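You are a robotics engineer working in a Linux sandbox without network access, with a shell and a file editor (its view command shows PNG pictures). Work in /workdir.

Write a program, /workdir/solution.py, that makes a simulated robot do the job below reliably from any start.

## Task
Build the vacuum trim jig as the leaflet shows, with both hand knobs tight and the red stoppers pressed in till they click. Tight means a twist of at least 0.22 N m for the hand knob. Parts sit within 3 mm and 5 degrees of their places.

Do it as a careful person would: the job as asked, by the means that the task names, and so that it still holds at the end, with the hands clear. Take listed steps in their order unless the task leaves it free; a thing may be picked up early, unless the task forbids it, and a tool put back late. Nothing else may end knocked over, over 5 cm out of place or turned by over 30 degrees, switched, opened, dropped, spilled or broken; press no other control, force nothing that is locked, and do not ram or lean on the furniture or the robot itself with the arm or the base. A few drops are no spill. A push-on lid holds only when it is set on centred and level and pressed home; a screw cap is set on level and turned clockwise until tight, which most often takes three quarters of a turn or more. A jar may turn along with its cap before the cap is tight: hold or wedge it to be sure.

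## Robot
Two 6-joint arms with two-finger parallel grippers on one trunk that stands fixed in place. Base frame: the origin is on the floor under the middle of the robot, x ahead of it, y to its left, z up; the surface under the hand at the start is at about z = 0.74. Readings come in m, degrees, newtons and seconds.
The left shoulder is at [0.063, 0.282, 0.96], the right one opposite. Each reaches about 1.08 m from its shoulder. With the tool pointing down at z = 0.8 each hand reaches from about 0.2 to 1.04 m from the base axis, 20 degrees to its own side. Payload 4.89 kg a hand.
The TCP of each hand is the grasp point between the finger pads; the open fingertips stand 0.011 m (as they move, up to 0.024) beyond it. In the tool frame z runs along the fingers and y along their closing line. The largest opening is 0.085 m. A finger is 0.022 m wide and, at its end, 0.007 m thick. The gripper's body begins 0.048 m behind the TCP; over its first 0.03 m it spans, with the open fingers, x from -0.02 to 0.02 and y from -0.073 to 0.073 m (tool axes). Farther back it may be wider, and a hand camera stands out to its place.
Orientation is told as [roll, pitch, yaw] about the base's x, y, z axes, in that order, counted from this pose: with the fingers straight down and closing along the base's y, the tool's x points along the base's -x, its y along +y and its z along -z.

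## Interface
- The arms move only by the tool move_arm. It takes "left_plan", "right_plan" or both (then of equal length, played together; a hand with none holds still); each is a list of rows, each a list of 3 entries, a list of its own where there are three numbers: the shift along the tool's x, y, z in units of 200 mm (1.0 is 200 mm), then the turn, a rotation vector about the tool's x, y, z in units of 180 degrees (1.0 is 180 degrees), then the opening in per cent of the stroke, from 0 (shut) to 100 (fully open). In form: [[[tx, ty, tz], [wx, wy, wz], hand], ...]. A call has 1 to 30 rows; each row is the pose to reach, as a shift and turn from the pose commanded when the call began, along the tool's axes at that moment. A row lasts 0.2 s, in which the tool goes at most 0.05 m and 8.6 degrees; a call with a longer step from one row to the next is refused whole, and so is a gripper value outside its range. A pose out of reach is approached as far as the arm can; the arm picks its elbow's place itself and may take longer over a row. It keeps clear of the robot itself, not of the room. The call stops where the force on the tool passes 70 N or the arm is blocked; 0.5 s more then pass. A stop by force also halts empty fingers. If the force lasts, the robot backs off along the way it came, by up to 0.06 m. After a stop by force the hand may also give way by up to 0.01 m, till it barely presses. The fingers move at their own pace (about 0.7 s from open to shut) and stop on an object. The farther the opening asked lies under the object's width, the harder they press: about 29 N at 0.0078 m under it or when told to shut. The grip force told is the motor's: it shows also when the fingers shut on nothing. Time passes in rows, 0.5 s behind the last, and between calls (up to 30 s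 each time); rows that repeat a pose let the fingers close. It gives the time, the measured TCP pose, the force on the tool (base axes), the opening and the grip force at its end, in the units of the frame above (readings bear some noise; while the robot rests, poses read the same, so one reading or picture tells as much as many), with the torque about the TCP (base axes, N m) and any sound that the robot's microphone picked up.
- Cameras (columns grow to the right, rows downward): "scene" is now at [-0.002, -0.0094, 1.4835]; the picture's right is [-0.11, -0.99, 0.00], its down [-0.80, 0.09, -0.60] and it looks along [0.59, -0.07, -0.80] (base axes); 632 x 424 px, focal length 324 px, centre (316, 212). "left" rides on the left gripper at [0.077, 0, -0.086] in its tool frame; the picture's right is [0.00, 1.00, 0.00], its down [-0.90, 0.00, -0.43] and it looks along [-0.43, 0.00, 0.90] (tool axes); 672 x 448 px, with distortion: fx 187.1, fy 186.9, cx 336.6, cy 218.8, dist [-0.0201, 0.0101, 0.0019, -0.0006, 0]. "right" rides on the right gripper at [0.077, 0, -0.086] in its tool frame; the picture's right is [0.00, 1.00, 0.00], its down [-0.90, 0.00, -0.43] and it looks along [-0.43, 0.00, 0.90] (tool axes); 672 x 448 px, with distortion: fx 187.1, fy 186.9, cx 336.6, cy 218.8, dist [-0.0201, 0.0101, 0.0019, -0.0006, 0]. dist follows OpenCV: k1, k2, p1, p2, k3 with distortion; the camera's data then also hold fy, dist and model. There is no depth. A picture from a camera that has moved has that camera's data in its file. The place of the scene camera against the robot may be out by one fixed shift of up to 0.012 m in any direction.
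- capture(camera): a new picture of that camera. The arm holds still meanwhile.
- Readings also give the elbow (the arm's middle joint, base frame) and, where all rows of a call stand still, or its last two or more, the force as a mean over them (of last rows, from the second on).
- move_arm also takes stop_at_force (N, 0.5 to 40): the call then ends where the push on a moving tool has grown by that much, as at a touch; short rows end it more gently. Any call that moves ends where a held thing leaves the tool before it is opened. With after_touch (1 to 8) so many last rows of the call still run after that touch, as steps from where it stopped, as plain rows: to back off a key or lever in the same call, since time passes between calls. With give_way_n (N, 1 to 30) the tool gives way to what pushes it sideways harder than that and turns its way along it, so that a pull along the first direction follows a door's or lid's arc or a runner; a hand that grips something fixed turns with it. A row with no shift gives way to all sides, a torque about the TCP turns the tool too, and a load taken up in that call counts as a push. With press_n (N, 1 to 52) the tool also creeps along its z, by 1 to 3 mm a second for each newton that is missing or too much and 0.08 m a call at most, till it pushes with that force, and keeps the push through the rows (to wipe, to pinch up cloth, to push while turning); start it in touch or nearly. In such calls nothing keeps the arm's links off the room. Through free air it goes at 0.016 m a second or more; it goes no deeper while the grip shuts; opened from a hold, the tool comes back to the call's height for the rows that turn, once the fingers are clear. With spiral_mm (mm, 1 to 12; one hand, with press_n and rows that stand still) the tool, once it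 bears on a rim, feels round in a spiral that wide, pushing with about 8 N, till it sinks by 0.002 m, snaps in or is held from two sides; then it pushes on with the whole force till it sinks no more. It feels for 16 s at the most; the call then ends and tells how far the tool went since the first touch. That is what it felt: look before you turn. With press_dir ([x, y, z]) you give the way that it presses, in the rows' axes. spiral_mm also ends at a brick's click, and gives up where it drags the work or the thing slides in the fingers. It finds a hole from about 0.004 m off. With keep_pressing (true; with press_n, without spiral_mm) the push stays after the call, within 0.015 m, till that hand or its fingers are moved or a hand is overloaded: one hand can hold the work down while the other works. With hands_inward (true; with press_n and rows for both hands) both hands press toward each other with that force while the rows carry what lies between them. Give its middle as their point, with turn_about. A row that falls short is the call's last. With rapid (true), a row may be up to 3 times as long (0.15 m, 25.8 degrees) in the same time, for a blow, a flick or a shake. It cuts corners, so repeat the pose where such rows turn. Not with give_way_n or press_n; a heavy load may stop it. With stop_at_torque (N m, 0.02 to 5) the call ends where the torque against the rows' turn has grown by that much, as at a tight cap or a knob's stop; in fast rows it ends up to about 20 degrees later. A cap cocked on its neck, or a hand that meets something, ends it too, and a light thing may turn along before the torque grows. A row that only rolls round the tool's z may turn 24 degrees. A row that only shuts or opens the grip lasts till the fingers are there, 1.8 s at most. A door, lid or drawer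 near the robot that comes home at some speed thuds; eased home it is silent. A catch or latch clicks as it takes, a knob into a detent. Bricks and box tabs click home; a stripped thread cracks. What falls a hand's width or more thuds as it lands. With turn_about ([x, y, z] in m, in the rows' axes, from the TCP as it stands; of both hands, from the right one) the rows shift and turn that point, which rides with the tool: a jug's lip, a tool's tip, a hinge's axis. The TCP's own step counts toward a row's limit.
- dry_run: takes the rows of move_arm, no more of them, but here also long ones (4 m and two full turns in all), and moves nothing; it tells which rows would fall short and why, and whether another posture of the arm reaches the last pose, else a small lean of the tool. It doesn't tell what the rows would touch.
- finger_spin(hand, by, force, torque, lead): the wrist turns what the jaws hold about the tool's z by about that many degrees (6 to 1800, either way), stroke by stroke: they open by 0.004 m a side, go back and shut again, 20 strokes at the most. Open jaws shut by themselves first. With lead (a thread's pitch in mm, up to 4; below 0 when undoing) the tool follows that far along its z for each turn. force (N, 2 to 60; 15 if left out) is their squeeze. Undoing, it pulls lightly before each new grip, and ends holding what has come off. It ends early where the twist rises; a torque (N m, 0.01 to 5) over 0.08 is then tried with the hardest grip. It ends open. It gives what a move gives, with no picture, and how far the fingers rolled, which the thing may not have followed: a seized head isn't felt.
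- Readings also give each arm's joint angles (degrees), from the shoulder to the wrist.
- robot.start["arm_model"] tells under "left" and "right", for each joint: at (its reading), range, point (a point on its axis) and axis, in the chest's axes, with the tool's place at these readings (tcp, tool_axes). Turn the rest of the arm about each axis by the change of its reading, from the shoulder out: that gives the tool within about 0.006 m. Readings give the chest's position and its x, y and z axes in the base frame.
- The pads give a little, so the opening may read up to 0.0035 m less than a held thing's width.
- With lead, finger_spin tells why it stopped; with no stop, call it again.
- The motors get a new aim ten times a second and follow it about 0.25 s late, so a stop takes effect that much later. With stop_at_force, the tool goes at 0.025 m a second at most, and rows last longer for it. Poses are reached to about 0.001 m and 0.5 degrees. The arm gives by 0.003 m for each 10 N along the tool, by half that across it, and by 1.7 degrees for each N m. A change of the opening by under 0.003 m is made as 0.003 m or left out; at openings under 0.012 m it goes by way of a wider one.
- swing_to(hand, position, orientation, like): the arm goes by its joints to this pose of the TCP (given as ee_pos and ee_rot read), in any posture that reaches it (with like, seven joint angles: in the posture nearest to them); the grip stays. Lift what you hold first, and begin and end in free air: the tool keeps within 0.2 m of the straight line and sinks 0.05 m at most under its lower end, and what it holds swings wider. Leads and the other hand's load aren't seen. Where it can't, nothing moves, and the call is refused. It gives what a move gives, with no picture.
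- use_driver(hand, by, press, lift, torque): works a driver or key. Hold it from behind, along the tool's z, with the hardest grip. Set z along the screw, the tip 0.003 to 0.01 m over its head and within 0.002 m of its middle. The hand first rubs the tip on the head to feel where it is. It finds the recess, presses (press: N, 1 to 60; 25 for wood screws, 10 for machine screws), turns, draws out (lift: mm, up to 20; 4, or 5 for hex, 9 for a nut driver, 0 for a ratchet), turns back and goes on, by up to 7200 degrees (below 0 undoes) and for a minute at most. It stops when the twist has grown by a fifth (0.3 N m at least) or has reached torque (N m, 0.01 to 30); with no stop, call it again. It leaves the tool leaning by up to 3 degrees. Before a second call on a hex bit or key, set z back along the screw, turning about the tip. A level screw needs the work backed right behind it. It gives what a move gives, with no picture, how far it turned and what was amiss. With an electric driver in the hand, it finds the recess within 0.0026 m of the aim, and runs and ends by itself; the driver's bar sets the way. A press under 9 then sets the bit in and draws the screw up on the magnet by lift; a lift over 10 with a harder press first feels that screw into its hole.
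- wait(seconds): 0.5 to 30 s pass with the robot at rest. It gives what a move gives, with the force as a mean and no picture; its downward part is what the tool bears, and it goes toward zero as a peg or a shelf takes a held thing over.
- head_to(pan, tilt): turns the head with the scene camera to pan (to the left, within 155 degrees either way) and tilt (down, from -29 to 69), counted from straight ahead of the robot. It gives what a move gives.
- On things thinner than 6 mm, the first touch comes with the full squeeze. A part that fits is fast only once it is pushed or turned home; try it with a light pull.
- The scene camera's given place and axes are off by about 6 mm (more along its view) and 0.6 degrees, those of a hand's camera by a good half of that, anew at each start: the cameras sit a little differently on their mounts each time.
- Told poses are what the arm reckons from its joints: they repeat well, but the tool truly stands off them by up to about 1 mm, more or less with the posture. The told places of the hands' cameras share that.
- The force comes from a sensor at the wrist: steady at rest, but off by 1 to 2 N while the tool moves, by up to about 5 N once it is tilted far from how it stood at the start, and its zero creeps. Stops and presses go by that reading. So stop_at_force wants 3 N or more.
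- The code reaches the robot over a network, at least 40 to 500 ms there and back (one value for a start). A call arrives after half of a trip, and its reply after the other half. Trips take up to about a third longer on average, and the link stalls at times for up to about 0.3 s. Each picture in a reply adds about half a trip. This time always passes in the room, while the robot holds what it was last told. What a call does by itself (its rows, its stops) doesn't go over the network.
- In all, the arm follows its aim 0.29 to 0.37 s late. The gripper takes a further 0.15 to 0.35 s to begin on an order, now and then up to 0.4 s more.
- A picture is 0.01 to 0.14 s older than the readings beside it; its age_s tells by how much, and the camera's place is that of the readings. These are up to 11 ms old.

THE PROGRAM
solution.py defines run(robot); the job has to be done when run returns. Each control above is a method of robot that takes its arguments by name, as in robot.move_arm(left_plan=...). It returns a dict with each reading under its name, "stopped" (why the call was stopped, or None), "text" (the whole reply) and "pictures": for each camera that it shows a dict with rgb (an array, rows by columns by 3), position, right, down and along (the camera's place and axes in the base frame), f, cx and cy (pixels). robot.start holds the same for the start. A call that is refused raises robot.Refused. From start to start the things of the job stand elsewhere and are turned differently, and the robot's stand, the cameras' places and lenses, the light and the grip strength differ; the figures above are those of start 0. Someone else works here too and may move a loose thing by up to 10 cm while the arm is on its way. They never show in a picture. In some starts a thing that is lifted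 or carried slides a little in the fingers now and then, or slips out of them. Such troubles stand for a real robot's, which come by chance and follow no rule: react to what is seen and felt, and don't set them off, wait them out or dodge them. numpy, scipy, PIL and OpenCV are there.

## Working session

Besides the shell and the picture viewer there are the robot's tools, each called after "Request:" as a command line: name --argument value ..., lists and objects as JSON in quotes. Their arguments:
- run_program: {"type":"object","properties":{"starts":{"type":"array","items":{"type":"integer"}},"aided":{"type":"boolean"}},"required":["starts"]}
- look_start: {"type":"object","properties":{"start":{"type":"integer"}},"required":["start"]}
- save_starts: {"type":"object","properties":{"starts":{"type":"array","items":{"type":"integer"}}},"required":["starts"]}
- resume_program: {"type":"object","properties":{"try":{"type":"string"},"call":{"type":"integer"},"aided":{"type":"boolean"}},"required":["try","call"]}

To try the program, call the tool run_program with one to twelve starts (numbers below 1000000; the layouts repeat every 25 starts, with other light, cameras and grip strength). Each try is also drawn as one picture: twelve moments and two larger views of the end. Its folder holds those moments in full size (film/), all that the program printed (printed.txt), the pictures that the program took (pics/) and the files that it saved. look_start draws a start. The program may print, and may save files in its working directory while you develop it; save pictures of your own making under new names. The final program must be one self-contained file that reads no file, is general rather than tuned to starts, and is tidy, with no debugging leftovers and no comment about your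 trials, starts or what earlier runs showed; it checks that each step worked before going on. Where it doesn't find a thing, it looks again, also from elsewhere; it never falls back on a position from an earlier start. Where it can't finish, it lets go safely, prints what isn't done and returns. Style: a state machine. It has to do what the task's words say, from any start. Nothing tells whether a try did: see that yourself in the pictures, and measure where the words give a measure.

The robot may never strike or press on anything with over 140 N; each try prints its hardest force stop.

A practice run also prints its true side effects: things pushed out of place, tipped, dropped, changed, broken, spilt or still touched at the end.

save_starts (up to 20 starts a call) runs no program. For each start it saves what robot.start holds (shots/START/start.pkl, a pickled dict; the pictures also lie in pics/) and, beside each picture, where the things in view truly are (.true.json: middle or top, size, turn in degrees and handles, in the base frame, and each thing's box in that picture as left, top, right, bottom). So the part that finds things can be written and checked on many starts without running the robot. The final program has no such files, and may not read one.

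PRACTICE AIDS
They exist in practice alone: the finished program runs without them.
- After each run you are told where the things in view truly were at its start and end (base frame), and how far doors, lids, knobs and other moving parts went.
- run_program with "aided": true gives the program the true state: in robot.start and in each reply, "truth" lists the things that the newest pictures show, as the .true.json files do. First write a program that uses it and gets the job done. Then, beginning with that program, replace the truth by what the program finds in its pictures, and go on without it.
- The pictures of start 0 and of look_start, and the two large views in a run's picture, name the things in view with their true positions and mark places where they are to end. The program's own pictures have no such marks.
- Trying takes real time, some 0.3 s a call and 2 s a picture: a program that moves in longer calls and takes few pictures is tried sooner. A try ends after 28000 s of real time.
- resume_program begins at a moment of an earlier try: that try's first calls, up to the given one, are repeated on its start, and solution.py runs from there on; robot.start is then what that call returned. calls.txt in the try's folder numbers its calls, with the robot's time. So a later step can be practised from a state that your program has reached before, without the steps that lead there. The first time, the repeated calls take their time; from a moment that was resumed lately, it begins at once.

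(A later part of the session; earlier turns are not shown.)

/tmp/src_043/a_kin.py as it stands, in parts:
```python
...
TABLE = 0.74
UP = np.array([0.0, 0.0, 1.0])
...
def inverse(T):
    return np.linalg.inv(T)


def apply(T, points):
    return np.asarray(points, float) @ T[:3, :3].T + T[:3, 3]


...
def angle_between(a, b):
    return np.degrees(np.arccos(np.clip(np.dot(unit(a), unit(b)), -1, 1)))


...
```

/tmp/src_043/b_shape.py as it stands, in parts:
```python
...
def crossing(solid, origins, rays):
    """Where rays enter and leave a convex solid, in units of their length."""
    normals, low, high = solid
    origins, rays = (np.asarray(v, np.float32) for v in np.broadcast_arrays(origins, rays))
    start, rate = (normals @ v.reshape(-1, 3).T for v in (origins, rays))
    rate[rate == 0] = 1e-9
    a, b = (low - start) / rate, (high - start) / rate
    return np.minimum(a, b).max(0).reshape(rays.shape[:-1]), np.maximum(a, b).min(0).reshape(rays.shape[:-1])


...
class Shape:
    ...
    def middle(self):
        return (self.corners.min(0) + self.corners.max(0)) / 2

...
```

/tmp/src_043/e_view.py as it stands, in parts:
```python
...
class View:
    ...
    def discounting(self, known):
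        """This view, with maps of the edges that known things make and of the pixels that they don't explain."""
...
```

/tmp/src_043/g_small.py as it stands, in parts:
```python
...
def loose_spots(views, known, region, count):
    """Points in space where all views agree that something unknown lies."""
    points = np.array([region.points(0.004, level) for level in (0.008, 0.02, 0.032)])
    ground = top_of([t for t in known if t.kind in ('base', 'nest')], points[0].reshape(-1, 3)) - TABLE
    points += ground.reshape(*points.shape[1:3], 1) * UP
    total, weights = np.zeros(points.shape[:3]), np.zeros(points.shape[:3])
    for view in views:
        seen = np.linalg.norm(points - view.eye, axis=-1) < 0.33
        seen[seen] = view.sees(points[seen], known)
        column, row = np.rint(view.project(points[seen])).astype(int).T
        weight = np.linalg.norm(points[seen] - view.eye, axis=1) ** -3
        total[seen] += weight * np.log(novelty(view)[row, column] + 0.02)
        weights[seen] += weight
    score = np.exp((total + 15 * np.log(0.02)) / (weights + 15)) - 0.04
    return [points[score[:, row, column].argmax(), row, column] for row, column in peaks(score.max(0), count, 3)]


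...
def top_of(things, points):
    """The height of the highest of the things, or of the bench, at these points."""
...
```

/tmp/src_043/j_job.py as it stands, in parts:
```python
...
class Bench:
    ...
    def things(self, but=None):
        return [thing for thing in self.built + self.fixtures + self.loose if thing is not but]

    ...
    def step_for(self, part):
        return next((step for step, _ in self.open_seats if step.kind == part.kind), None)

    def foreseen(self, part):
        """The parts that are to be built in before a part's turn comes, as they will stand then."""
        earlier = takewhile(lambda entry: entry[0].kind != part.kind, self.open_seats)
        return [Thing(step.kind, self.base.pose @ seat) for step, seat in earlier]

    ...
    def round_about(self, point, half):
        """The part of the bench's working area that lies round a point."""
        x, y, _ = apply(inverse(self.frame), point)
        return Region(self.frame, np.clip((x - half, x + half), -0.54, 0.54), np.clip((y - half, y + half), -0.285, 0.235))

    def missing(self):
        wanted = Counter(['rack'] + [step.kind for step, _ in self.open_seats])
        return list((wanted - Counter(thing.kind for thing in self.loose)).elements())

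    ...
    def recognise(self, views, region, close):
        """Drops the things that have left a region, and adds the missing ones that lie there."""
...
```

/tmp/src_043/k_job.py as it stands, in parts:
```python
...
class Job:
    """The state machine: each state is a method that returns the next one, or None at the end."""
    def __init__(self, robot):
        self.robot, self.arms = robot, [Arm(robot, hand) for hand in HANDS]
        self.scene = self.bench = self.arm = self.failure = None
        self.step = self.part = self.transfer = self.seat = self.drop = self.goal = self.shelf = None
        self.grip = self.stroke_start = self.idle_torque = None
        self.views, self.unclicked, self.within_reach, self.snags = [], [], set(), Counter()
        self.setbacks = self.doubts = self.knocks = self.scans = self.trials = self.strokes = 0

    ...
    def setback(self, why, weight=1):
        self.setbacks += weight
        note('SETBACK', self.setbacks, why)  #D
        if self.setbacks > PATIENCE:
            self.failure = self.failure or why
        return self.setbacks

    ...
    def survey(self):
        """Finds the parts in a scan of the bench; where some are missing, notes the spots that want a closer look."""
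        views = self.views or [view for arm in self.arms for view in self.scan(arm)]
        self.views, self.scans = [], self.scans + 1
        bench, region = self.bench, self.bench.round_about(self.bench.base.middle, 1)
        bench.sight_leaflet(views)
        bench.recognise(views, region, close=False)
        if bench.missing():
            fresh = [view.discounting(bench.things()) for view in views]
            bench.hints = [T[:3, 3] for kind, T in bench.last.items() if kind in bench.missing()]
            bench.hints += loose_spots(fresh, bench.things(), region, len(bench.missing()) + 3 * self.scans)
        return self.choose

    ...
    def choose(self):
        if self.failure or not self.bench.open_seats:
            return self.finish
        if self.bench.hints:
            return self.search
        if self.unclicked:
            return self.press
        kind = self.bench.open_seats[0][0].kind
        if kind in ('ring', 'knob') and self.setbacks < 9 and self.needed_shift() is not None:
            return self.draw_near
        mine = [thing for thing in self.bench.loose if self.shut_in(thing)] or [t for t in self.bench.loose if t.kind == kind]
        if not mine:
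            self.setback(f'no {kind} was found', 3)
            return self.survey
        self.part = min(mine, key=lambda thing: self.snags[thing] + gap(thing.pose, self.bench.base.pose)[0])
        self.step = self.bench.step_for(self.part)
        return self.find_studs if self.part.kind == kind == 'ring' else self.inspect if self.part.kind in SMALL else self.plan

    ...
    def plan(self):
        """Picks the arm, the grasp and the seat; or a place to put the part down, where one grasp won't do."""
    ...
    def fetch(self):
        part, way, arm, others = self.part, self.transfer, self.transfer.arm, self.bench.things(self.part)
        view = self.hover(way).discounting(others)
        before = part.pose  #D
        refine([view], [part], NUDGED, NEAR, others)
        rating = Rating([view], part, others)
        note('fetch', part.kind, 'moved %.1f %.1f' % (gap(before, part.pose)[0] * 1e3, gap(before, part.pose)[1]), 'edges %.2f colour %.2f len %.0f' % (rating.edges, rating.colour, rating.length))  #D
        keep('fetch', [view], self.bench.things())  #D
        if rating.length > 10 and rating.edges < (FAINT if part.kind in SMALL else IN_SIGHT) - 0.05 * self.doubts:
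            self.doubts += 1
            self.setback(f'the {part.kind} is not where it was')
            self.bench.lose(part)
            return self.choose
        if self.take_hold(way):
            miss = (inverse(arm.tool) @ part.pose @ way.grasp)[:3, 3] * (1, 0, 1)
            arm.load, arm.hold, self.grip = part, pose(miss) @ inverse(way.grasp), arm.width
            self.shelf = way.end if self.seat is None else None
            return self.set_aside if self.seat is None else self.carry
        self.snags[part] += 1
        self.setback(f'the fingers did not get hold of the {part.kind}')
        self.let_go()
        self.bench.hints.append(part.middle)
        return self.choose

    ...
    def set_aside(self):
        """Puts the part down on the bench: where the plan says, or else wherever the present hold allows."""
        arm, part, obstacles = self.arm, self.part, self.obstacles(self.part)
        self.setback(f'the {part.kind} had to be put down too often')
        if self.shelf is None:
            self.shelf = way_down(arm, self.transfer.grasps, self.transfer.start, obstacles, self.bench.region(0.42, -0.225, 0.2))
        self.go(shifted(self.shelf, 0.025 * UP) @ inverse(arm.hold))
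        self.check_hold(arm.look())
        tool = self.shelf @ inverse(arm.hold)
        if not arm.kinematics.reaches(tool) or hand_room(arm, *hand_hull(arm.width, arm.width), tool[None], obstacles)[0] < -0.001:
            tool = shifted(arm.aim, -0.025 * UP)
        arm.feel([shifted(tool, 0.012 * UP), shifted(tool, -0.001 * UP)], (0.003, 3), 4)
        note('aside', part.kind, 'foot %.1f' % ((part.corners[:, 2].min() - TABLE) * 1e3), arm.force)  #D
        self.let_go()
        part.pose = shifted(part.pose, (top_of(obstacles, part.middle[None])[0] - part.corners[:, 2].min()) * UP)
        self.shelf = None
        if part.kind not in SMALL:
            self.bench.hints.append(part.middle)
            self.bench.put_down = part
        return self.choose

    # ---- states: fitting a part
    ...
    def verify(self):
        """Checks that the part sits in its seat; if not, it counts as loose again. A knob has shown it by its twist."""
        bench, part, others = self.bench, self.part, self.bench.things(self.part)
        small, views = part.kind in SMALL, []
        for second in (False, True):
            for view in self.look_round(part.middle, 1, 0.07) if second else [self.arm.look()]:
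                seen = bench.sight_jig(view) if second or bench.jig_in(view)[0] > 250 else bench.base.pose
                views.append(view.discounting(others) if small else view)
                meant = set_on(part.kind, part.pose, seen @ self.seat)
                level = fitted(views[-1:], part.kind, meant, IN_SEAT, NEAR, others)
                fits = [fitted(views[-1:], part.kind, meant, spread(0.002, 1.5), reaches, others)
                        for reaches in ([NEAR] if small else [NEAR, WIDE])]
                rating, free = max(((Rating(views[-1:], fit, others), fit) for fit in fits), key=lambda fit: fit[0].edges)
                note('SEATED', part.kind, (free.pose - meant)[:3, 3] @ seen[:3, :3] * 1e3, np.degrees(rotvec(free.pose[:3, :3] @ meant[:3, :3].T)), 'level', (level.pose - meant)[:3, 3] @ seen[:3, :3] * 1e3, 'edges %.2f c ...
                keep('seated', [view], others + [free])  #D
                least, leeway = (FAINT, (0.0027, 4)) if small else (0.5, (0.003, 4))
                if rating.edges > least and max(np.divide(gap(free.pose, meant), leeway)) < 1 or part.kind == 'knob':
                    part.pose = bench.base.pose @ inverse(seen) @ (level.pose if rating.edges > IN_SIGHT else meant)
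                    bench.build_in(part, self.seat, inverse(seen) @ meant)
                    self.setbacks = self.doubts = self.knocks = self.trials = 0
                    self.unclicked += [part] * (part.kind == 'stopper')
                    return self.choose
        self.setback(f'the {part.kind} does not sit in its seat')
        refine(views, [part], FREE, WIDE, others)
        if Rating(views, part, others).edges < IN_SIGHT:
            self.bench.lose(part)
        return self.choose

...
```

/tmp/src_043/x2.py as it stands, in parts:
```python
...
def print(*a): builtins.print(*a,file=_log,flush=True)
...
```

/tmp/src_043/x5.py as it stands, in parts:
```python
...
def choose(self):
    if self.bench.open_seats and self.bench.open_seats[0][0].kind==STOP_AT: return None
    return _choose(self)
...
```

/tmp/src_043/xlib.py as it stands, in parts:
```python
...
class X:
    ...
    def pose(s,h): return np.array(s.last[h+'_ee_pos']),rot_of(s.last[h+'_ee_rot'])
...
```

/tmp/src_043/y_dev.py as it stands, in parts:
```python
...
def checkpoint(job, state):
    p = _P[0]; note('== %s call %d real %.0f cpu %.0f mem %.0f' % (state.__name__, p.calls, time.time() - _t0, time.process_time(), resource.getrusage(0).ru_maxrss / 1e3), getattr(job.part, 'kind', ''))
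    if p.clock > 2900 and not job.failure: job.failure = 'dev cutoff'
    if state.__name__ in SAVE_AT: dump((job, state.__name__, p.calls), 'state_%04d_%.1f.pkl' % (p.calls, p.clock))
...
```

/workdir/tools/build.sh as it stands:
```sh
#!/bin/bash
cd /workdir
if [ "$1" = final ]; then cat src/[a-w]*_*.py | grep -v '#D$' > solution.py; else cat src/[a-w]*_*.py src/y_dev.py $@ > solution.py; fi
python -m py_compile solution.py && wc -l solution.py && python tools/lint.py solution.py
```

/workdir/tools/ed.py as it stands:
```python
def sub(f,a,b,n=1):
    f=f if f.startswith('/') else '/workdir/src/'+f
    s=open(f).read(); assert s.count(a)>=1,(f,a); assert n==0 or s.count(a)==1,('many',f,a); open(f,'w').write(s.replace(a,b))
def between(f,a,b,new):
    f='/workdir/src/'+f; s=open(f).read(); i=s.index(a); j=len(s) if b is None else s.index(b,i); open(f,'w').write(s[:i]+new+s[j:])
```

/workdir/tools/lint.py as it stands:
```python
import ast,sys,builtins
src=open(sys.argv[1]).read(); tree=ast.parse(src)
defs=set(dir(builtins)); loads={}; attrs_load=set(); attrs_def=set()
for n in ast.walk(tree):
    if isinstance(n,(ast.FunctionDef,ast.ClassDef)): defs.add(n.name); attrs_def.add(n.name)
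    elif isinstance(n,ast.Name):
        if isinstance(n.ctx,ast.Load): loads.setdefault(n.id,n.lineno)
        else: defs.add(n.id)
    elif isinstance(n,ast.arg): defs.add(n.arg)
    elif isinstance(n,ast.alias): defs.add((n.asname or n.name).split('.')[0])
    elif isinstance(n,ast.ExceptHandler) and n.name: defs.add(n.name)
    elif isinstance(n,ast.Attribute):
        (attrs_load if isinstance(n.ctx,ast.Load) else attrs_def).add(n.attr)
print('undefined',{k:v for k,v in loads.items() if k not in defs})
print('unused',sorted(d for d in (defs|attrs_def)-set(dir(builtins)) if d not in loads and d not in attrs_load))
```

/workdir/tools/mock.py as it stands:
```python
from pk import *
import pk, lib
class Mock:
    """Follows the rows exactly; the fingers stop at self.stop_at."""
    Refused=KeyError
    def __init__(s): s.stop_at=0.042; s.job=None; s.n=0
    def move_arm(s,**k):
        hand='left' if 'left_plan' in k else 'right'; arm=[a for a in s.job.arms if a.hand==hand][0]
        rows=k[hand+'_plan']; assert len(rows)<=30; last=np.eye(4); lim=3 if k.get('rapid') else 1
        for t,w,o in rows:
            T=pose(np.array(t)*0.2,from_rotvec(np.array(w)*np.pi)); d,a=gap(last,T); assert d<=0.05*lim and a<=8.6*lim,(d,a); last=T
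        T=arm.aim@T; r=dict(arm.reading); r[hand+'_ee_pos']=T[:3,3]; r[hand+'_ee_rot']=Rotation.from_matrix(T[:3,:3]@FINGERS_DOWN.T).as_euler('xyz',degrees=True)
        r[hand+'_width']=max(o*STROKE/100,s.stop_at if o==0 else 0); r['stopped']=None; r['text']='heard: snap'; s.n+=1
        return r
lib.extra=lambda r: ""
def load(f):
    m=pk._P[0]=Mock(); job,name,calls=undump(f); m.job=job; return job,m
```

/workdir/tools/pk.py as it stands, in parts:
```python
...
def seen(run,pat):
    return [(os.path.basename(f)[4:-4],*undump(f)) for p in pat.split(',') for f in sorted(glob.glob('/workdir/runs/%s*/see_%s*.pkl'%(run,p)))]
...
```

```bash
cd /workdir/tools; export OMP_NUM_THREADS=1 OPENBLAS_NUM_THREADS=1
cat > /tmp/p.py <<'E'
from ed import *
sub('b_shape.py','rate[rate == 0] = 1e-9','rate[np.abs(rate) < 1e-9] = 1e-9')
sub('j_job.py','''    def foreseen(self, part):''','''    def lying_on(self, part):
        """The loose parts that rest on a part, and would go along with it."""
        def rests(thing):
            points = np.r_[thing.corners, [thing.middle]]
            top = top_of([part], points)
            return ((top > TABLE + 0.002) & (points[:, 2] > top - 0.002)).any() and points[:, 2].min() < top.max() + 0.004

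        return [thing for thing in self.loose if thing is not part and self.step_for(thing) and rests(thing)]

    def foreseen(self, part):''')
sub('k_job.py','''        self.step = self.bench.step_for(self.part)
''','''        self.part = next((thing for thing in self.bench.lying_on(self.part) if self.snags[thing] < 3), self.part)
        self.step = self.bench.step_for(self.part)
''')
sub('k_job.py','''self.knocks = self.scans = self.trials = self.strokes = 0''','''self.knocks = self.misfits = self.scans = self.trials = self.strokes = 0''')
sub('k_job.py','''        self.views, self.scans = [], self.scans + 1
''','''        self.views, self.scans, self.misfits = [], self.scans + 1, 0
''')
sub('k_job.py','''            return self.set_aside if self.seat is None else self.carry
''','''            return self.set_aside if self.seat is None or self.misfits > 1 else self.carry
''')
sub('k_job.py','''            self.bench.put_down = part
        return self.choose
''','''            self.bench.put_down = part
        return self.survey if self.misfits > 1 else self.choose
''')
sub('k_job.py','''        """Puts the part down on the bench: where the plan says, or else wherever the present hold allows."""
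''','''        """Puts the part down on the bench: where the plan says, or else wherever the present hold allows.

        Where a part has twice failed to sit in its seat, something may lie under it: all is then looked at anew.
        """
''')
sub('k_job.py','''self.setbacks = self.doubts = self.knocks = self.trials = 0''','''self.setbacks = self.doubts = self.knocks = self.misfits = self.trials = 0''')
sub('k_job.py','''        self.setback(f'the {part.kind} does not sit in its seat')
''','''        self.setback(f'the {part.kind} does not sit in its seat')
        self.misfits += not small
''')
E
PYTHONPATH=.:$PYTHONPATH python /tmp/p.py; cd ..; tools/build.sh; cd tools
cat > /tmp/p.py <<'E'
from mock import *
import os
for d in sorted(glob.glob('/workdir/runs/04[0-3]_start*')+glob.glob('/workdir/runs/036_start*')):
    fs=sorted(glob.glob(d+'/state_*.pkl'))
    seen_=set()
    for f in fs[::3]:
        try: job,m=load(f)
        except Exception as e: print('x',f,e); break
        b=job.bench
        for p in b.loose:
            for r in b.lying_on(p):
                k=(p.kind,r.kind)
                if k not in seen_ and p.kind!='rack':
                    seen_.add(k); print(os.path.basename(d),os.path.basename(f),r.kind,'on',p.kind,'tilt %.0f'%angle_between(r.pose[:3,2],UP),'z %.0f'%((r.middle[2]-TABLE)*1e3))
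E
PYTHONPATH=.:$PYTHONPATH python /tmp/p.py; ls ../shots | head -40 | tr '\n' ' '
```

```text
2955 solution.py
undefined {}
unused ['_', '__getattr__', '__init__', 'gloss', 'persistent_id', 'persistent_load', 'pics']
   0.0 began Sat Dec 26 23:31:13 2026
040_start103 state_0704_1403.2.pkl ring on gasket tilt 0 z 5
040_start114 state_0066_101.1.pkl knob on crown tilt 83 z 17
040_start116 state_0066_94.5.pkl ball on ring tilt 0 z 16
040_start116 state_0066_94.5.pkl dowel on dowel tilt 80 z 14
040_start116 state_0078_152.6.pkl ball on dowel tilt 56 z 13
040_start116 state_0258_610.8.pkl dowel on ball tilt 90 z 5
042_start110 state_0216_403.3.pkl baffle on nest tilt 87 z 14
042_start124 state_0066_90.5.pkl knob on crown tilt 90 z 20
043_start105 state_0066_91.0.pkl ring on gasket tilt 0 z 23
043_start107 state_0055_70.5.pkl knob on crown tilt 57 z 16
043_start108 state_0066_89.4.pkl knob on crown tilt 54 z 16
043_start113 state_0066_91.4.pkl knob on crown tilt 54 z 16
043_start118 state_0066_92.8.pkl knob on crown tilt 89 z 19
0 1 10 11 12 13 14 15 16 17 18 19 2 20 21 22 23 24 25 26 27 3 4 5 6 7 8 9 
```

```bash
cd /workdir; cat > src/x9.py <<'E'


def patch(job):
    job.misfits = 1
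    def stop(self):
        self.failure = 'test over'
        return self.finish
    Job.find_studs = stop
E
tools/build.sh src/x9.py; ls runs/043_start105 | grep state_026
```

```text
2963 solution.py
undefined {}
unused ['_', '__getattr__', '__init__', 'gloss', 'persistent_id', 'persistent_load', 'pics']
state_0269_467.7.pkl
```

Request:
resume_program --try "043_start105" --call 269 --aided true

```text
start 105: the program ran to its end; ended at 2915 s after 1202 calls; force stops 0; side effects: none; picture: runs/044_start105/film.png
truly, at the start (base frame, m): jig base middle [0.851, 0.139, 0.797], turned -135.0 degrees; long wall middle [0.987, 0.431, 0.771], turned -51.0 degrees; long wall middle [0.931, 0.388, 0.771], turned -46.0 degrees; plain end wall middle [0.723, -0.094, 0.767], turned -127.0 degrees; holed baffle middle [0.693, -0.213, 0.767], turned -15.0 degrees; hose end wall middle [0.61, -0.027, 0.767], turned -131.0 degrees; fiber gasket middle [1.099, 0.472, 0.756], turned -46.0 degrees; resin nest middle [0.46, -0.143, 0.754], turned -24.0 degrees; crown block middle [0.538, 0.12, 0.751], turned 76.0 degrees; dowel pin middle [0.769, 0.407, 0.757], turned 172.0 degrees; spacer ring middle [0.643, 0.15, 0.764], turned -81.0 degrees; tooling ball middle [0.709, 0.366, 0.76], turned 86.0 degrees; flanged bushing middle [0.596, 0.216, 0.752], turned 36.0 degrees; dowel pin middle [0.698, 0.327, 0.757], turned -85.0 degrees; spacer ring middle [0.983, 0.513, 0.763], turned 41.0 degrees; tooling ball middle [0.817, 0.262, 0.756], turned -142.0 degrees
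truly, at the end (base frame, m): jig base middle [0.851, 0.139, 0.797], turned -135.0 degrees; long wall middle [0.814, 0.176, 0.788], turned -135.0 degrees; long wall middle [0.888, 0.103, 0.788], turned 45.0 degrees; plain end wall middle [0.932, 0.221, 0.792], turned -135.0 degrees; holed baffle middle [0.851, 0.14, 0.792], turned 45.0 degrees; hose end wall middle [0.762, 0.051, 0.792], turned -135.0 degrees; fiber gasket middle [0.851, 0.139, 0.822], turned 45.0 degrees; resin nest middle [0.409, 0.016, 0.754], turned 150.0 degrees; crown block middle [0.538, 0.12, 0.751], turned 76.0 degrees; spacer ring middle [0.643, 0.15, 0.764], turned -81.0 degrees; spacer ring middle [0.813, 0.024, 0.829], turned 131.0 degrees; tooling ball middle [0.912, 0.294, 0.771], turned -101.0 degrees; flanged bushing middle [0.789, -0.015, 0.762], turned 43.0 degrees; hand knob middle [0.709, 0.244, 0.768], turned 78.0 degrees; port stopper middle [0.686, -0.024, 0.75], turned 36.0 degrees; hand knob middle [0.58, 0.085, 0.749], turned -173.0 degrees
Not done (dev cutoff): nest, ring, ring, knob, knob, dowel, dowel, stopper, stopper, crown
```

```bash
cd /workdir; grep -E "SETBACK|UPSET|LOST|RETRY|BAD HOLD|DRAG|HANGS|JIG|found|missing|search|plan |inspect |== survey|== finish" runs/044_start105/log.txt | cut -c1-190 | head -70; tail -5 runs/044_start105/log.txt
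```

```text
 467.9 == plan call 269 real 996 cpu 1 mem 111 nest
 467.9 plan nest left cost 0.5 tilts 2 0 w 0.042 seat [ 0.  0. 84.] drop 0.0
 493.0 SETBACK 2 the nest does not sit in its seat
 493.0 == plan call 287 real 1069 cpu 3 mem 140 nest
 493.0 plan nest left cost 0.5 tilts 3 0 w 0.042 seat [ 0.  0. 84.] drop 0.0
 500.2 SETBACK 3 the nest had to be put down too often
 512.5 == survey call 295 real 1119 cpu 3 mem 142 nest
 567.4 LOST ring
 567.4 missing ['ring']
 567.4 == search call 344 real 1251 cpu 20 mem 520 nest
 567.4 search [-357.44 -169.98   15.  ]
 606.2 missing ['ring']
 606.2 == search call 352 real 1299 cpu 22 mem 520 nest
 606.2 search [ 516. -265.   15.]
 622.2 missing ['ring']
 622.2 == search call 359 real 1338 cpu 26 mem 520 nest
 622.2 search [236.  11.  15.]
 638.6 missing ['ring']
 638.6 == search call 365 real 1368 cpu 30 mem 520 nest
 638.6 search [104.  31.  40.]
 664.7 missing ['ring']
 664.7 == search call 374 real 1424 cpu 34 mem 520 nest
 664.7 search [ 164. -265.   15.]
 680.8 missing ['ring']
 680.8 == search call 381 real 1462 cpu 39 mem 520 nest
 680.8 search [ 268. -265.   15.]
 693.6 missing ['ring']
 693.6 == search call 387 real 1494 cpu 42 mem 520 nest
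 693.6 search [ 412. -133.   15.]
 705.6 missing ['ring']
 705.6 == search call 393 real 1525 cpu 47 mem 520 nest
 705.6 search [ 420. -165.   15.]
 718.1 missing ['ring']
 718.1 == plan call 399 real 1554 cpu 52 mem 520 nest
 718.1 plan nest left cost 0.5 tilts 0 0 w 0.042 seat [ 0.  0. 84.] drop 0.0
 757.7 SETBACK 4 the nest does not sit in its seat
 757.7 == plan call 421 real 1648 cpu 53 mem 520 nest
 757.7 plan nest left cost 0.5 tilts 3 0 w 0.042 seat [ 0.  0. 84.] drop 0.0
 783.8 SETBACK 5 the nest does not sit in its seat
 783.8 == plan call 442 real 1734 cpu 55 mem 520 nest
 783.8 plan nest left cost 0.5 tilts 3 0 w 0.042 seat [ 0.  0. 84.] drop 0.0
 790.8 SETBACK 6 the nest had to be put down too often
 802.7 == survey call 450 real 1788 cpu 55 mem 520 nest
 867.1 missing ['ring']
 867.1 == search call 496 real 1933 cpu 71 mem 520 nest
 867.1 search [-357.44 -169.98   15.  ]
 906.7 missing ['ring']
 906.7 == search call 504 real 2004 cpu 73 mem 520 nest
 906.7 search [ 516. -261.   15.]
 921.4 missing ['ring']
 921.4 == search call 511 real 2042 cpu 77 mem 520 nest
 921.4 search [-36. -61.  40.]
 946.0 missing ['ring']
 946.0 == search call 520 real 2095 cpu 80 mem 520 nest
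 946.0 search [-16. -65.  40.]
 960.5 missing ['ring']
 960.5 == search call 527 real 2123 cpu 83 mem 520 nest
 960.5 search [236.   7.  15.]
 979.7 missing ['ring']
 979.7 == search call 534 real 2156 cpu 86 mem 520 nest
 979.7 search [ 312. -261.   15.]
 991.9 missing ['ring']
 991.9 == search call 540 real 2186 cpu 90 mem 520 nest
 991.9 search [ 480. -249.   15.]
1006.2 missing ['ring']
1006.2 == search call 546 real 2221 cpu 95 mem 520 nest
1006.2 search [240. 167.  15.]
1020.0 missing ['ring']
1020.0 == search call 552 real 2262 cpu 98 mem 520 nest
1020.0 search [172.  95.  15.]
2906.8 missing ['ring']
2906.8 == choose call 1470 real 6050 cpu 443 mem 565 nest
2906.8 == finish call 1470 real 6050 cpu 443 mem 565 nest
2906.8   route 1.050 room 7.0 [95.    0.3   1.05  0.    0.    0.  ]
2914.6    play l 18 {'rapid': True} off [-0.84 -0.44 -0.1 ] F [-0.6 -1.2  0.2] w 85.3  
```

```bash
cd /workdir/tools; export OMP_NUM_THREADS=1 OPENBLAS_NUM_THREADS=1
cat > /tmp/p.py <<'E'
from ed import *
sub('g_small.py',"if t.kind in ('base', 'nest')], points[0]","if t.kind in ('base', 'gasket', 'nest')], points[0]")
E
PYTHONPATH=.:$PYTHONPATH python /tmp/p.py
cat > /tmp/p.py <<'E'
from mock import *
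def note(*a): print(*a)
lib.note=note
lib.keep=lambda *a:None
job,m=load(sorted(glob.glob('/workdir/runs/044_start105/state_0344*'))[0])
vs=seen('044_start105','0344_survey')[0][1]
b=job.bench
t=time.time()
reg=b.round_about(b.base.middle,1)
b.recognise(vs,reg,close=False); print(time.time()-t)
if b.missing():
    fresh=[v.discounting(b.things()) for v in vs]
    print(np.array([apply(inverse(b.frame),p) for p in loose_spots(fresh,b.things(),reg,8)])*1e3)
else:
    b.hints=[]
    print(job.choose().__name__, job.part.kind); job.plan()
print(apply(inverse(b.frame),np.array([0.813, 0.024, 0.829]))*1e3)
job,m=load('/workdir/runs/043_start105/state_0233_410.6.pkl')
print(job.choose().__name__, job.part.kind); print(job.plan().__name__, apply(inverse(job.bench.frame),job.transfer.end[:3,3])*1e3)
E
PYTHONPATH=.:$PYTHONPATH timeout 300 python /tmp/p.py
```

```text
   0.0 began Sun Dec 27 01:18:27 2026
found ring [108.56  54.21  89.52] tilt 0
missing []
4.180995464324951
inspect ring
plan ring right cost 5.4 tilts 0 0 w 0.022 seat ASIDE 0 drop 0.0
[107.94  55.22  89.  ]
inspect ring
plan ring left cost 4.9 tilts 15 15 w 0.022 seat ASIDE 0 drop 0.0
fetch [300. -85.   0.]
```

```bash
cd /workdir/tools; cat > /tmp/p.py <<'E'
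from ed import *
sub('k_job.py','''        self.setback(f'the {part.kind} does not sit in its seat')
''','''        self.setback(f'the {part.kind} does not sit in its seat', 1 if small else 2)
''')
sub('y_dev.py','p.clock > 2900','p.clock > 2300')
E
PYTHONPATH=.:$PYTHONPATH python /tmp/p.py; cd ..; tools/build.sh; grep -c "def patch" solution.py
```

```text
2955 solution.py
undefined {}
unused ['_', '__getattr__', '__init__', 'gloss', 'persistent_id', 'persistent_load', 'pics']
0
```

Request:
run_program --starts '[178,191,135,127,130,121,123,136]' --aided false

```text
start 178: the program ran to its end; ended at 1640 s after 698 calls; force stops 0; side effects: none; picture: runs/045_start178/film.png
truly, at the start (base frame, m): jig base middle [0.849, -0.068, 0.797], turned 48.0 degrees; long wall middle [1.004, 0.191, 0.771], turned -43.0 degrees; long wall middle [1.0, 0.099, 0.771], turned -54.0 degrees; plain end wall middle [0.728, -0.314, 0.767], turned 128.0 degrees; holed baffle middle [0.562, -0.236, 0.767], turned -108.0 degrees; hose end wall middle [0.666, -0.384, 0.767], turned 43.0 degrees; fiber gasket middle [1.102, 0.272, 0.756], turned -39.0 degrees; resin nest middle [0.441, -0.279, 0.754], turned -47.0 degrees; crown block middle [0.54, -0.092, 0.751], turned -14.0 degrees; dowel pin middle [0.811, 0.283, 0.757], turned 84.0 degrees; tooling ball middle [0.832, 0.246, 0.76], turned 161.0 degrees; flanged bushing middle [0.706, -0.229, 0.752], turned 154.0 degrees; dowel pin middle [0.859, 0.125, 0.757], turned 136.0 degrees; spacer ring middle [0.764, 0.193, 0.764], turned -17.0 degrees; tooling ball middle [0.865, 0.33, 0.76], turned -120.0 degrees; flanged bushing middle [0.756, 0.039, 0.752], turned -34.0 degrees
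truly, at the end (base frame, m): jig base middle [0.815, -0.093, 0.797], turned 48.0 degrees; long wall middle [0.854, -0.128, 0.788], turned 48.0 degrees; long wall middle [0.777, -0.058, 0.788], turned -132.0 degrees; plain end wall middle [0.739, -0.178, 0.792], turned 48.0 degrees; resin nest middle [0.814, -0.094, 0.838], turned 48.0 degrees; crown block middle [0.815, -0.093, 0.863], turned 48.0 degrees; flanged bushing middle [0.664, -0.162, 0.762], turned -51.0 degrees; hand knob middle [0.869, -0.034, 0.861], turned 162.0 degrees; port stopper middle [0.88, -0.069, 0.837], turned 132.0 degrees; hand knob middle [0.761, -0.152, 0.861], turned -27.0 degrees

start 191: the program ran to its end; ended at 1441 s after 711 calls; force stops 0; side effects: none; picture: runs/045_start191/film.png
truly, at the start (base frame, m): jig base middle [0.851, -0.073, 0.797], turned -135.0 degrees; long wall middle [1.027, 0.159, 0.771], turned -50.0 degrees; long wall middle [0.976, 0.123, 0.771], turned -45.0 degrees; plain end wall middle [0.718, -0.385, 0.767], turned -44.0 degrees; holed baffle middle [0.851, -0.273, 0.767], turned -20.0 degrees; hose end wall middle [0.628, -0.202, 0.767], turned -133.0 degrees; fiber gasket middle [1.059, 0.281, 0.756], turned -47.0 degrees; resin nest middle [0.553, -0.385, 0.754], turned -133.0 degrees; crown block middle [0.543, -0.133, 0.751], turned -133.0 degrees; dowel pin middle [0.847, 0.223, 0.757], turned 75.0 degrees; spacer ring middle [0.712, 0.145, 0.745], turned 83.0 degrees; tooling ball middle [0.932, 0.124, 0.76], turned -31.0 degrees; flanged bushing middle [0.699, -0.259, 0.752], turned 41.0 degrees; spacer ring middle [0.643, -0.055, 0.764], turned -140.0 degrees; tooling ball middle [0.698, -0.069, 0.756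], turned -129.0 degrees; flanged bushing middle [0.493, -0.102, 0.752], turned -65.0 degrees
truly, at the end (base frame, m): jig base middle [0.81, -0.086, 0.797], turned -135.0 degrees; long wall middle [0.847, -0.123, 0.788], turned 45.0 degrees; long wall middle [0.773, -0.049, 0.788], turned -135.0 degrees; hose end wall middle [0.722, -0.176, 0.792], turned -135.0 degrees; fiber gasket middle [0.809, -0.086, 0.822], turned 45.0 degrees; resin nest middle [0.809, -0.087, 0.838], turned -135.0 degrees; crown block middle [0.809, -0.086, 0.863], turned -135.0 degrees; dowel pin middle [0.789, -0.106, 0.853], turned 51.0 degrees; spacer ring middle [0.865, -0.029, 0.841], turned 86.0 degrees; tooling ball middle [0.871, 0.069, 0.771], turned -94.0 degrees; flanged bushing middle [0.749, -0.242, 0.762], turned 45.0 degrees; dowel pin middle [0.829, -0.067, 0.853], turned 72.0 degrees; spacer ring middle [0.753, -0.143, 0.841], turned -142.0 degrees; tooling ball middle [0.655, -0.149, 0.771], turned -123.0 degrees; hand knob middle [0.753, -0.143, 0.861], turned -31.0 degrees; port stopper middle [0.83, -0.02, 0.837], turned 109.0 degrees

start 135: the program ran to its end; ended at 2350 s after 1018 calls; force stops 0; side effects: none; picture: runs/045_start135/film.png
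truly, at the start (base frame, m): jig base middle [0.503, 0.15, 0.797], turned -90.0 degrees; long wall middle [0.497, 0.433, 0.771], turned -5.0 degrees; long wall middle [0.521, 0.379, 0.771], turned 2.0 degrees; plain end wall middle [0.637, 0.065, 0.767], turned -2.0 degrees; holed baffle middle [0.6, -0.13, 0.767], turned 171.0 degrees; hose end wall middle [0.452, -0.091, 0.767], turned 178.0 degrees; fiber gasket middle [0.425, 0.581, 0.756], turned 2.0 degrees; resin nest middle [0.484, -0.309, 0.754], turned 86.0 degrees; crown block middle [0.358, -0.122, 0.751], turned -5.0 degrees; spacer ring middle [0.285, 0.355, 0.745], turned 157.0 degrees; tooling ball middle [0.397, 0.021, 0.758], turned 34.0 degrees; flanged bushing middle [0.514, -0.109, 0.752], turned -111.0 degrees; dowel pin middle [0.416, 0.493, 0.757], turned 30.0 degrees; spacer ring middle [0.265, 0.076, 0.745], turned -143.0 degrees; tooling ball middle [0.393, 0.291, 0.757], turned 65.0 degrees; flanged bushing middle [0.533, -0.058, 0.752], turned 79.0 degrees
truly, at the end (base frame, m): jig base middle [0.503, 0.15, 0.797], turned -90.0 degrees; long wall middle [0.497, 0.433, 0.771], turned -5.0 degrees; long wall middle [0.521, 0.379, 0.771], turned 2.0 degrees; plain end wall middle [0.637, 0.065, 0.767], turned -2.0 degrees; holed baffle middle [0.6, -0.13, 0.767], turned 171.0 degrees; hose end wall middle [0.452, -0.091, 0.767], turned 178.0 degrees; fiber gasket middle [0.425, 0.581, 0.756], turned 2.0 degrees; resin nest middle [0.484, -0.309, 0.754], turned 86.0 degrees; crown block middle [0.358, -0.122, 0.751], turned -5.0 degrees; spacer ring middle [0.285, 0.355, 0.745], turned 157.0 degrees; tooling ball middle [0.437, 0.303, 0.771], turned 28.0 degrees; flanged bushing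 middle [0.573, 0.001, 0.772], turned -97.0 degrees; spacer ring middle [0.265, 0.076, 0.745], turned -143.0 degrees; flanged bushing middle [0.569, 0.304, 0.762], turned 119.0 degrees; hand knob middle [0.252, 0.274, 0.749], turned 167.0 degrees; port stopper middle [0.253, -0.045, 0.75], turned 144.0 degrees
Not done (dev cutoff): bushing, long wall, long wall, hose wall, baffle, plain wall, gasket, nest, ring, ring, knob, knob, dowel, dowel, stopper, stopper, crown

start 127: the program ran to its end; ended at 1363 s after 616 calls; force stops 0; side effects: none; picture: runs/045_start127/film.png
truly, at the start (base frame, m): jig base middle [0.815, 0.104, 0.797], turned -135.0 degrees; long wall middle [1.001, 0.35, 0.771], turned -50.0 degrees; long wall middle [0.967, 0.279, 0.771], turned -43.0 degrees; plain end wall middle [0.691, -0.159, 0.767], turned -42.0 degrees; holed baffle middle [0.664, -0.089, 0.767], turned 142.0 degrees; hose end wall middle [0.599, -0.034, 0.767], turned 132.0 degrees; fiber gasket middle [1.098, 0.415, 0.756], turned -50.0 degrees; resin nest middle [0.438, -0.18, 0.754], turned -100.0 degrees; crown block middle [0.526, 0.056, 0.751], turned -112.0 degrees; dowel pin middle [0.899, 0.47, 0.757], turned -58.0 degrees; spacer ring middle [0.955, 0.464, 0.75], turned -59.0 degrees; tooling ball middle [0.837, 0.397, 0.76], turned 87.0 degrees; flanged bushing middle [0.443, 0.084, 0.752], turned -139.0 degrees; dowel pin middle [0.856, 0.328, 0.757], turned 178.0 degrees; spacer ring middle [0.591, 0.212, 0.745], turned -26.0 degrees; tooling ball middle [0.632, 0.25, 0.76], turned 32.0 degrees
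truly, at the end (base frame, m): jig base middle [0.816, 0.104, 0.797], turned -135.0 degrees; long wall middle [0.779, 0.141, 0.788], turned -135.0 degrees; long wall middle [0.853, 0.068, 0.788], turned 45.0 degrees; hose end wall middle [0.727, 0.016, 0.792], turned -135.0 degrees; resin nest middle [0.817, 0.104, 0.838], turned -135.0 degrees; crown block middle [0.817, 0.104, 0.863], turned 45.0 degrees; dowel pin middle [0.836, 0.124, 0.853], turned -87.0 degrees; tooling ball middle [0.661, 0.042, 0.771], turned 71.0 degrees; dowel pin middle [0.797, 0.085, 0.853], turned 162.0 degrees; flanged bushing middle [0.755, -0.051, 0.762], turned -142.0 degrees; hand knob middle [0.76, 0.047, 0.861], turned -17.0 degrees; port stopper middle [0.75, 0.083, 0.837], turned -14.0 degrees; hand knob middle [0.873, 0.161, 0.861], turned 133.0 degrees; port stopper middle [0.838, 0.171, 0.837], turned -154.0 degrees

start 130: the program ran to its end; ended at 1470 s after 644 calls; force stops 0; side effects: none; picture: runs/045_start130/film.png
truly, at the start (base frame, m): jig base middle [0.851, 0.139, 0.797], turned -135.0 degrees; long wall middle [0.987, 0.431, 0.771], turned -51.0 degrees; long wall middle [0.931, 0.388, 0.771], turned -46.0 degrees; plain end wall middle [0.723, -0.094, 0.767], turned -127.0 degrees; holed baffle middle [0.693, -0.214, 0.767], turned -15.0 degrees; hose end wall middle [0.61, -0.027, 0.767], turned -131.0 degrees; fiber gasket middle [1.099, 0.472, 0.756], turned -46.0 degrees; resin nest middle [0.46, -0.143, 0.754], turned -24.0 degrees; crown block middle [0.538, 0.119, 0.751], turned 76.0 degrees; dowel pin middle [0.769, 0.407, 0.757], turned 172.0 degrees; spacer ring middle [0.643, 0.15, 0.764], turned -81.0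 degrees; tooling ball middle [0.709, 0.366, 0.76], turned 85.0 degrees; flanged bushing middle [0.596, 0.216, 0.752], turned 36.0 degrees; dowel pin middle [0.698, 0.327, 0.757], turned -85.0 degrees; tooling ball middle [0.817, 0.261, 0.756], turned -142.0 degrees; flanged bushing middle [0.661, 0.301, 0.752], turned 58.0 degrees
truly, at the end (base frame, m): jig base middle [0.851, 0.138, 0.797], turned -135.0 degrees; long wall middle [0.815, 0.175, 0.788], turned -135.0 degrees; long wall middle [0.888, 0.101, 0.788], turned 45.0 degrees; hose end wall middle [0.763, 0.049, 0.792], turned -135.0 degrees; resin nest middle [0.852, 0.138, 0.838], turned -135.0 degrees; crown block middle [0.852, 0.137, 0.863], turned -135.0 degrees; dowel pin middle [0.871, 0.157, 0.853], turned 139.0 degrees; dowel pin middle [0.832, 0.118, 0.853], turned -112.0 degrees; tooling ball middle [0.697, 0.077, 0.771], turned -115.0 degrees; flanged bushing middle [0.79, -0.017, 0.762], turned 45.0 degrees; hand knob middle [0.908, 0.195, 0.861], turned 130.0 degrees; port stopper middle [0.873, 0.204, 0.837], turned 38.0 degrees; hand knob middle [0.795, 0.082, 0.861], turned 121.0 degrees; port stopper middle [0.785, 0.116, 0.837], turned 17.0 degrees

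start 121: the program ran to its end; ended at 1404 s after 652 calls; force stops 0; side effects: none; picture: runs/045_start121/film.png
truly, at the start (base frame, m): jig base middle [0.851, 0.068, 0.797], turned -135.0 degrees; long wall middle [1.07, 0.224, 0.771], turned -46.0 degrees; long wall middle [0.958, 0.273, 0.771], turned -43.0 degrees; plain end wall middle [0.996, -0.011, 0.767], turned -31.0 degrees; holed baffle middle [0.73, -0.301, 0.767], turned -74.0 degrees; hose end wall middle [0.602, -0.046, 0.767], turned 47.0 degrees; fiber gasket middle [1.114, 0.385, 0.756], turned -49.0 degrees; resin nest middle [0.465, -0.225, 0.754], turned -68.0 degrees; crown block middle [0.523, 0.025, 0.751], turned 14.0 degrees; spacer ring middle [0.788, 0.189, 0.764], turned -65.0 degrees; tooling ball middle [0.707, 0.263, 0.76], turned -40.0 degrees; flanged bushing middle [0.627, 0.192, 0.752], turned -43.0 degrees; spacer ring middle [0.546, 0.079, 0.745], turned 161.0 degrees; tooling ball middle [0.749, 0.315, 0.76], turned -38.0 degrees; flanged bushing middle [0.728, -0.144, 0.752], turned -118.0 degrees; hand knob middle [0.851, 0.33, 0.755], turned 121.0 degrees
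truly, at the end (base frame, m): jig base middle [0.851, 0.069, 0.797], turned -135.0 degrees; long wall middle [0.814, 0.106, 0.788], turned -135.0 degrees; long wall middle [0.888, 0.032, 0.788], turned 45.0 degrees; hose end wall middle [0.762, -0.02, 0.792], turned -135.0 degrees; resin nest middle [0.851, 0.068, 0.838], turned -135.0 degrees; crown block middle [0.851, 0.068, 0.863], turned 45.0 degrees; dowel pin middle [0.831, 0.048, 0.853], turned 33.0 degrees; dowel pin middle [0.871, 0.088, 0.853], turned 42.0 degrees; tooling ball middle [0.696, 0.007, 0.771], turned -76.0 degrees; flanged bushing middle [0.789, -0.086, 0.762], turned -96.0 degrees; hand knob middle [0.794, 0.012, 0.861], turned -58.0 degrees; port stopper middle [0.872, 0.135, 0.837], turned -93.0 degrees; hand knob middle [0.907, 0.126, 0.861], turned 117.0 degrees; port stopper middle [0.785, 0.047, 0.837], turned -90.0 degrees

start 123: the program ran to its end; ended at 1281 s after 629 calls; force stops 0; side effects: none; picture: runs/045_start123/film.png
truly, at the start (base frame, m): jig base middle [0.815, 0.104, 0.797], turned -135.0 degrees; long wall middle [0.978, 0.365, 0.771], turned -48.0 degrees; long wall middle [0.898, 0.354, 0.771], turned 132.0 degrees; plain end wall middle [0.794, -0.164, 0.767], turned -133.0 degrees; holed baffle middle [0.655, -0.103, 0.767], turned 143.0 degrees; hose end wall middle [0.599, -0.031, 0.767], turned 133.0 degrees; fiber gasket middle [1.106, 0.436, 0.756], turned -45.0 degrees; resin nest middle [0.475, -0.232, 0.754], turned 2.0 degrees; crown block middle [0.547, 0.008, 0.751], turned 42.0 degrees; dowel pin middle [0.551, 0.173, 0.757], turned -32.0 degrees; spacer ring middle [0.711, 0.289, 0.764], turned 141.0 degrees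; tooling ball middle [0.6, 0.223, 0.76], turned -92.0 degrees; flanged bushing middle [0.414, 0.05, 0.752], turned 102.0 degrees; dowel pin middle [0.697, 0.336, 0.757], turned 27.0 degrees; spacer ring middle [0.849, -0.036, 0.745], turned 132.0 degrees; tooling ball middle [0.86, 0.321, 0.76], turned 91.0 degrees
truly, at the end (base frame, m): jig base middle [0.818, 0.103, 0.797], turned -135.0 degrees; long wall middle [0.855, 0.066, 0.788], turned 45.0 degrees; long wall middle [0.782, 0.14, 0.788], turned -135.0 degrees; hose end wall middle [0.729, 0.015, 0.792], turned -135.0 degrees; resin nest middle [0.819, 0.103, 0.838], turned -135.0 degrees; crown block middle [0.819, 0.103, 0.863], turned 45.0 degrees; dowel pin middle [0.838, 0.123, 0.853], turned -42.0 degrees; spacer ring middle [0.875, 0.159, 0.841], turned 122.0 degrees; tooling ball middle [0.663, 0.043, 0.771], turned -79.0 degrees; dowel pin middle [0.799, 0.084, 0.853], turned 6.0 degrees; spacer ring middle [0.761, 0.047, 0.841], turned 180.0 degrees; flanged bushing middle [0.755, -0.051, 0.762], turned -108.0 degrees; hand knob middle [0.875, 0.159, 0.861], turned 116.0 degrees; port stopper middle [0.84, 0.17, 0.837], turned -153.0 degrees; hand knob middle [0.761, 0.047, 0.861], turned 125.0 degrees; port stopper middle [0.752, 0.082, 0.837], turned -27.0 degrees

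start 136: the program ran to its end; ended at 1342 s after 560 calls; force stops 0; side effects: none; picture: runs/045_start136/film.png
truly, at the start (base frame, m): jig base middle [0.603, 0.15, 0.797], turned -90.0 degrees; long wall middle [0.552, 0.443, 0.771], turned 5.0 degrees; long wall middle [0.643, 0.383, 0.771], turned 5.0 degrees; plain end wall middle [0.633, -0.074, 0.767], turned 112.0 degrees; holed baffle middle [0.753, -0.041, 0.767], turned 14.0 degrees; hose end wall middle [0.542, -0.105, 0.767], turned -180.0 degrees; fiber gasket middle [0.5, 0.562, 0.756], turned 8.0 degrees; resin nest middle [0.542, -0.318, 0.754], turned 102.0 degrees; crown block middle [0.4, -0.191, 0.751], turned 102.0 degrees; dowel pin middle [0.487, 0.177, 0.757], turned -180.0 degrees; spacer ring middle [0.363, 0.103, 0.745], turned 11.0 degrees; tooling ball middle [0.407, 0.234, 0.765], turned -90.0 degrees; flanged bushing middle [0.358, 0.157, 0.752], turned 179.0 degrees; dowel pin middle [0.378, 0.416, 0.757], turned -161.0 degrees; spacer ring middle [0.483, -0.063, 0.745], turned -32.0 degrees; tooling ball middle [0.414, 0.387, 0.76], turned -46.0 degrees
truly, at the end (base frame, m): jig base middle [0.602, 0.152, 0.797], turned -90.0 degrees; long wall middle [0.55, 0.152, 0.788], turned -90.0 degrees; resin nest middle [0.602, 0.152, 0.838], turned -90.0 degrees; crown block middle [0.601, 0.153, 0.863], turned 90.0 degrees; dowel pin middle [0.601, 0.124, 0.853], turned 163.0 degrees; tooling ball middle [0.535, -0.001, 0.771], turned -114.0 degrees; flanged bushing middle [0.669, 0.304, 0.762], turned -158.0 degrees; dowel pin middle [0.602, 0.18, 0.853], turned 154.0 degrees; tooling ball middle [0.537, 0.305, 0.771], turned -80.0 degrees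; flanged bushing middle [0.667, -0.002, 0.762], turned -96.0 degrees; hand knob middle [0.601, 0.072, 0.861], turned -70.0 degrees; port stopper middle [0.57, 0.215, 0.837], turned -70.0 degrees; hand knob middle [0.602, 0.232, 0.861], turned -3.0 degrees; port stopper middle [0.569, 0.091, 0.837], turned -11.0 degrees
```

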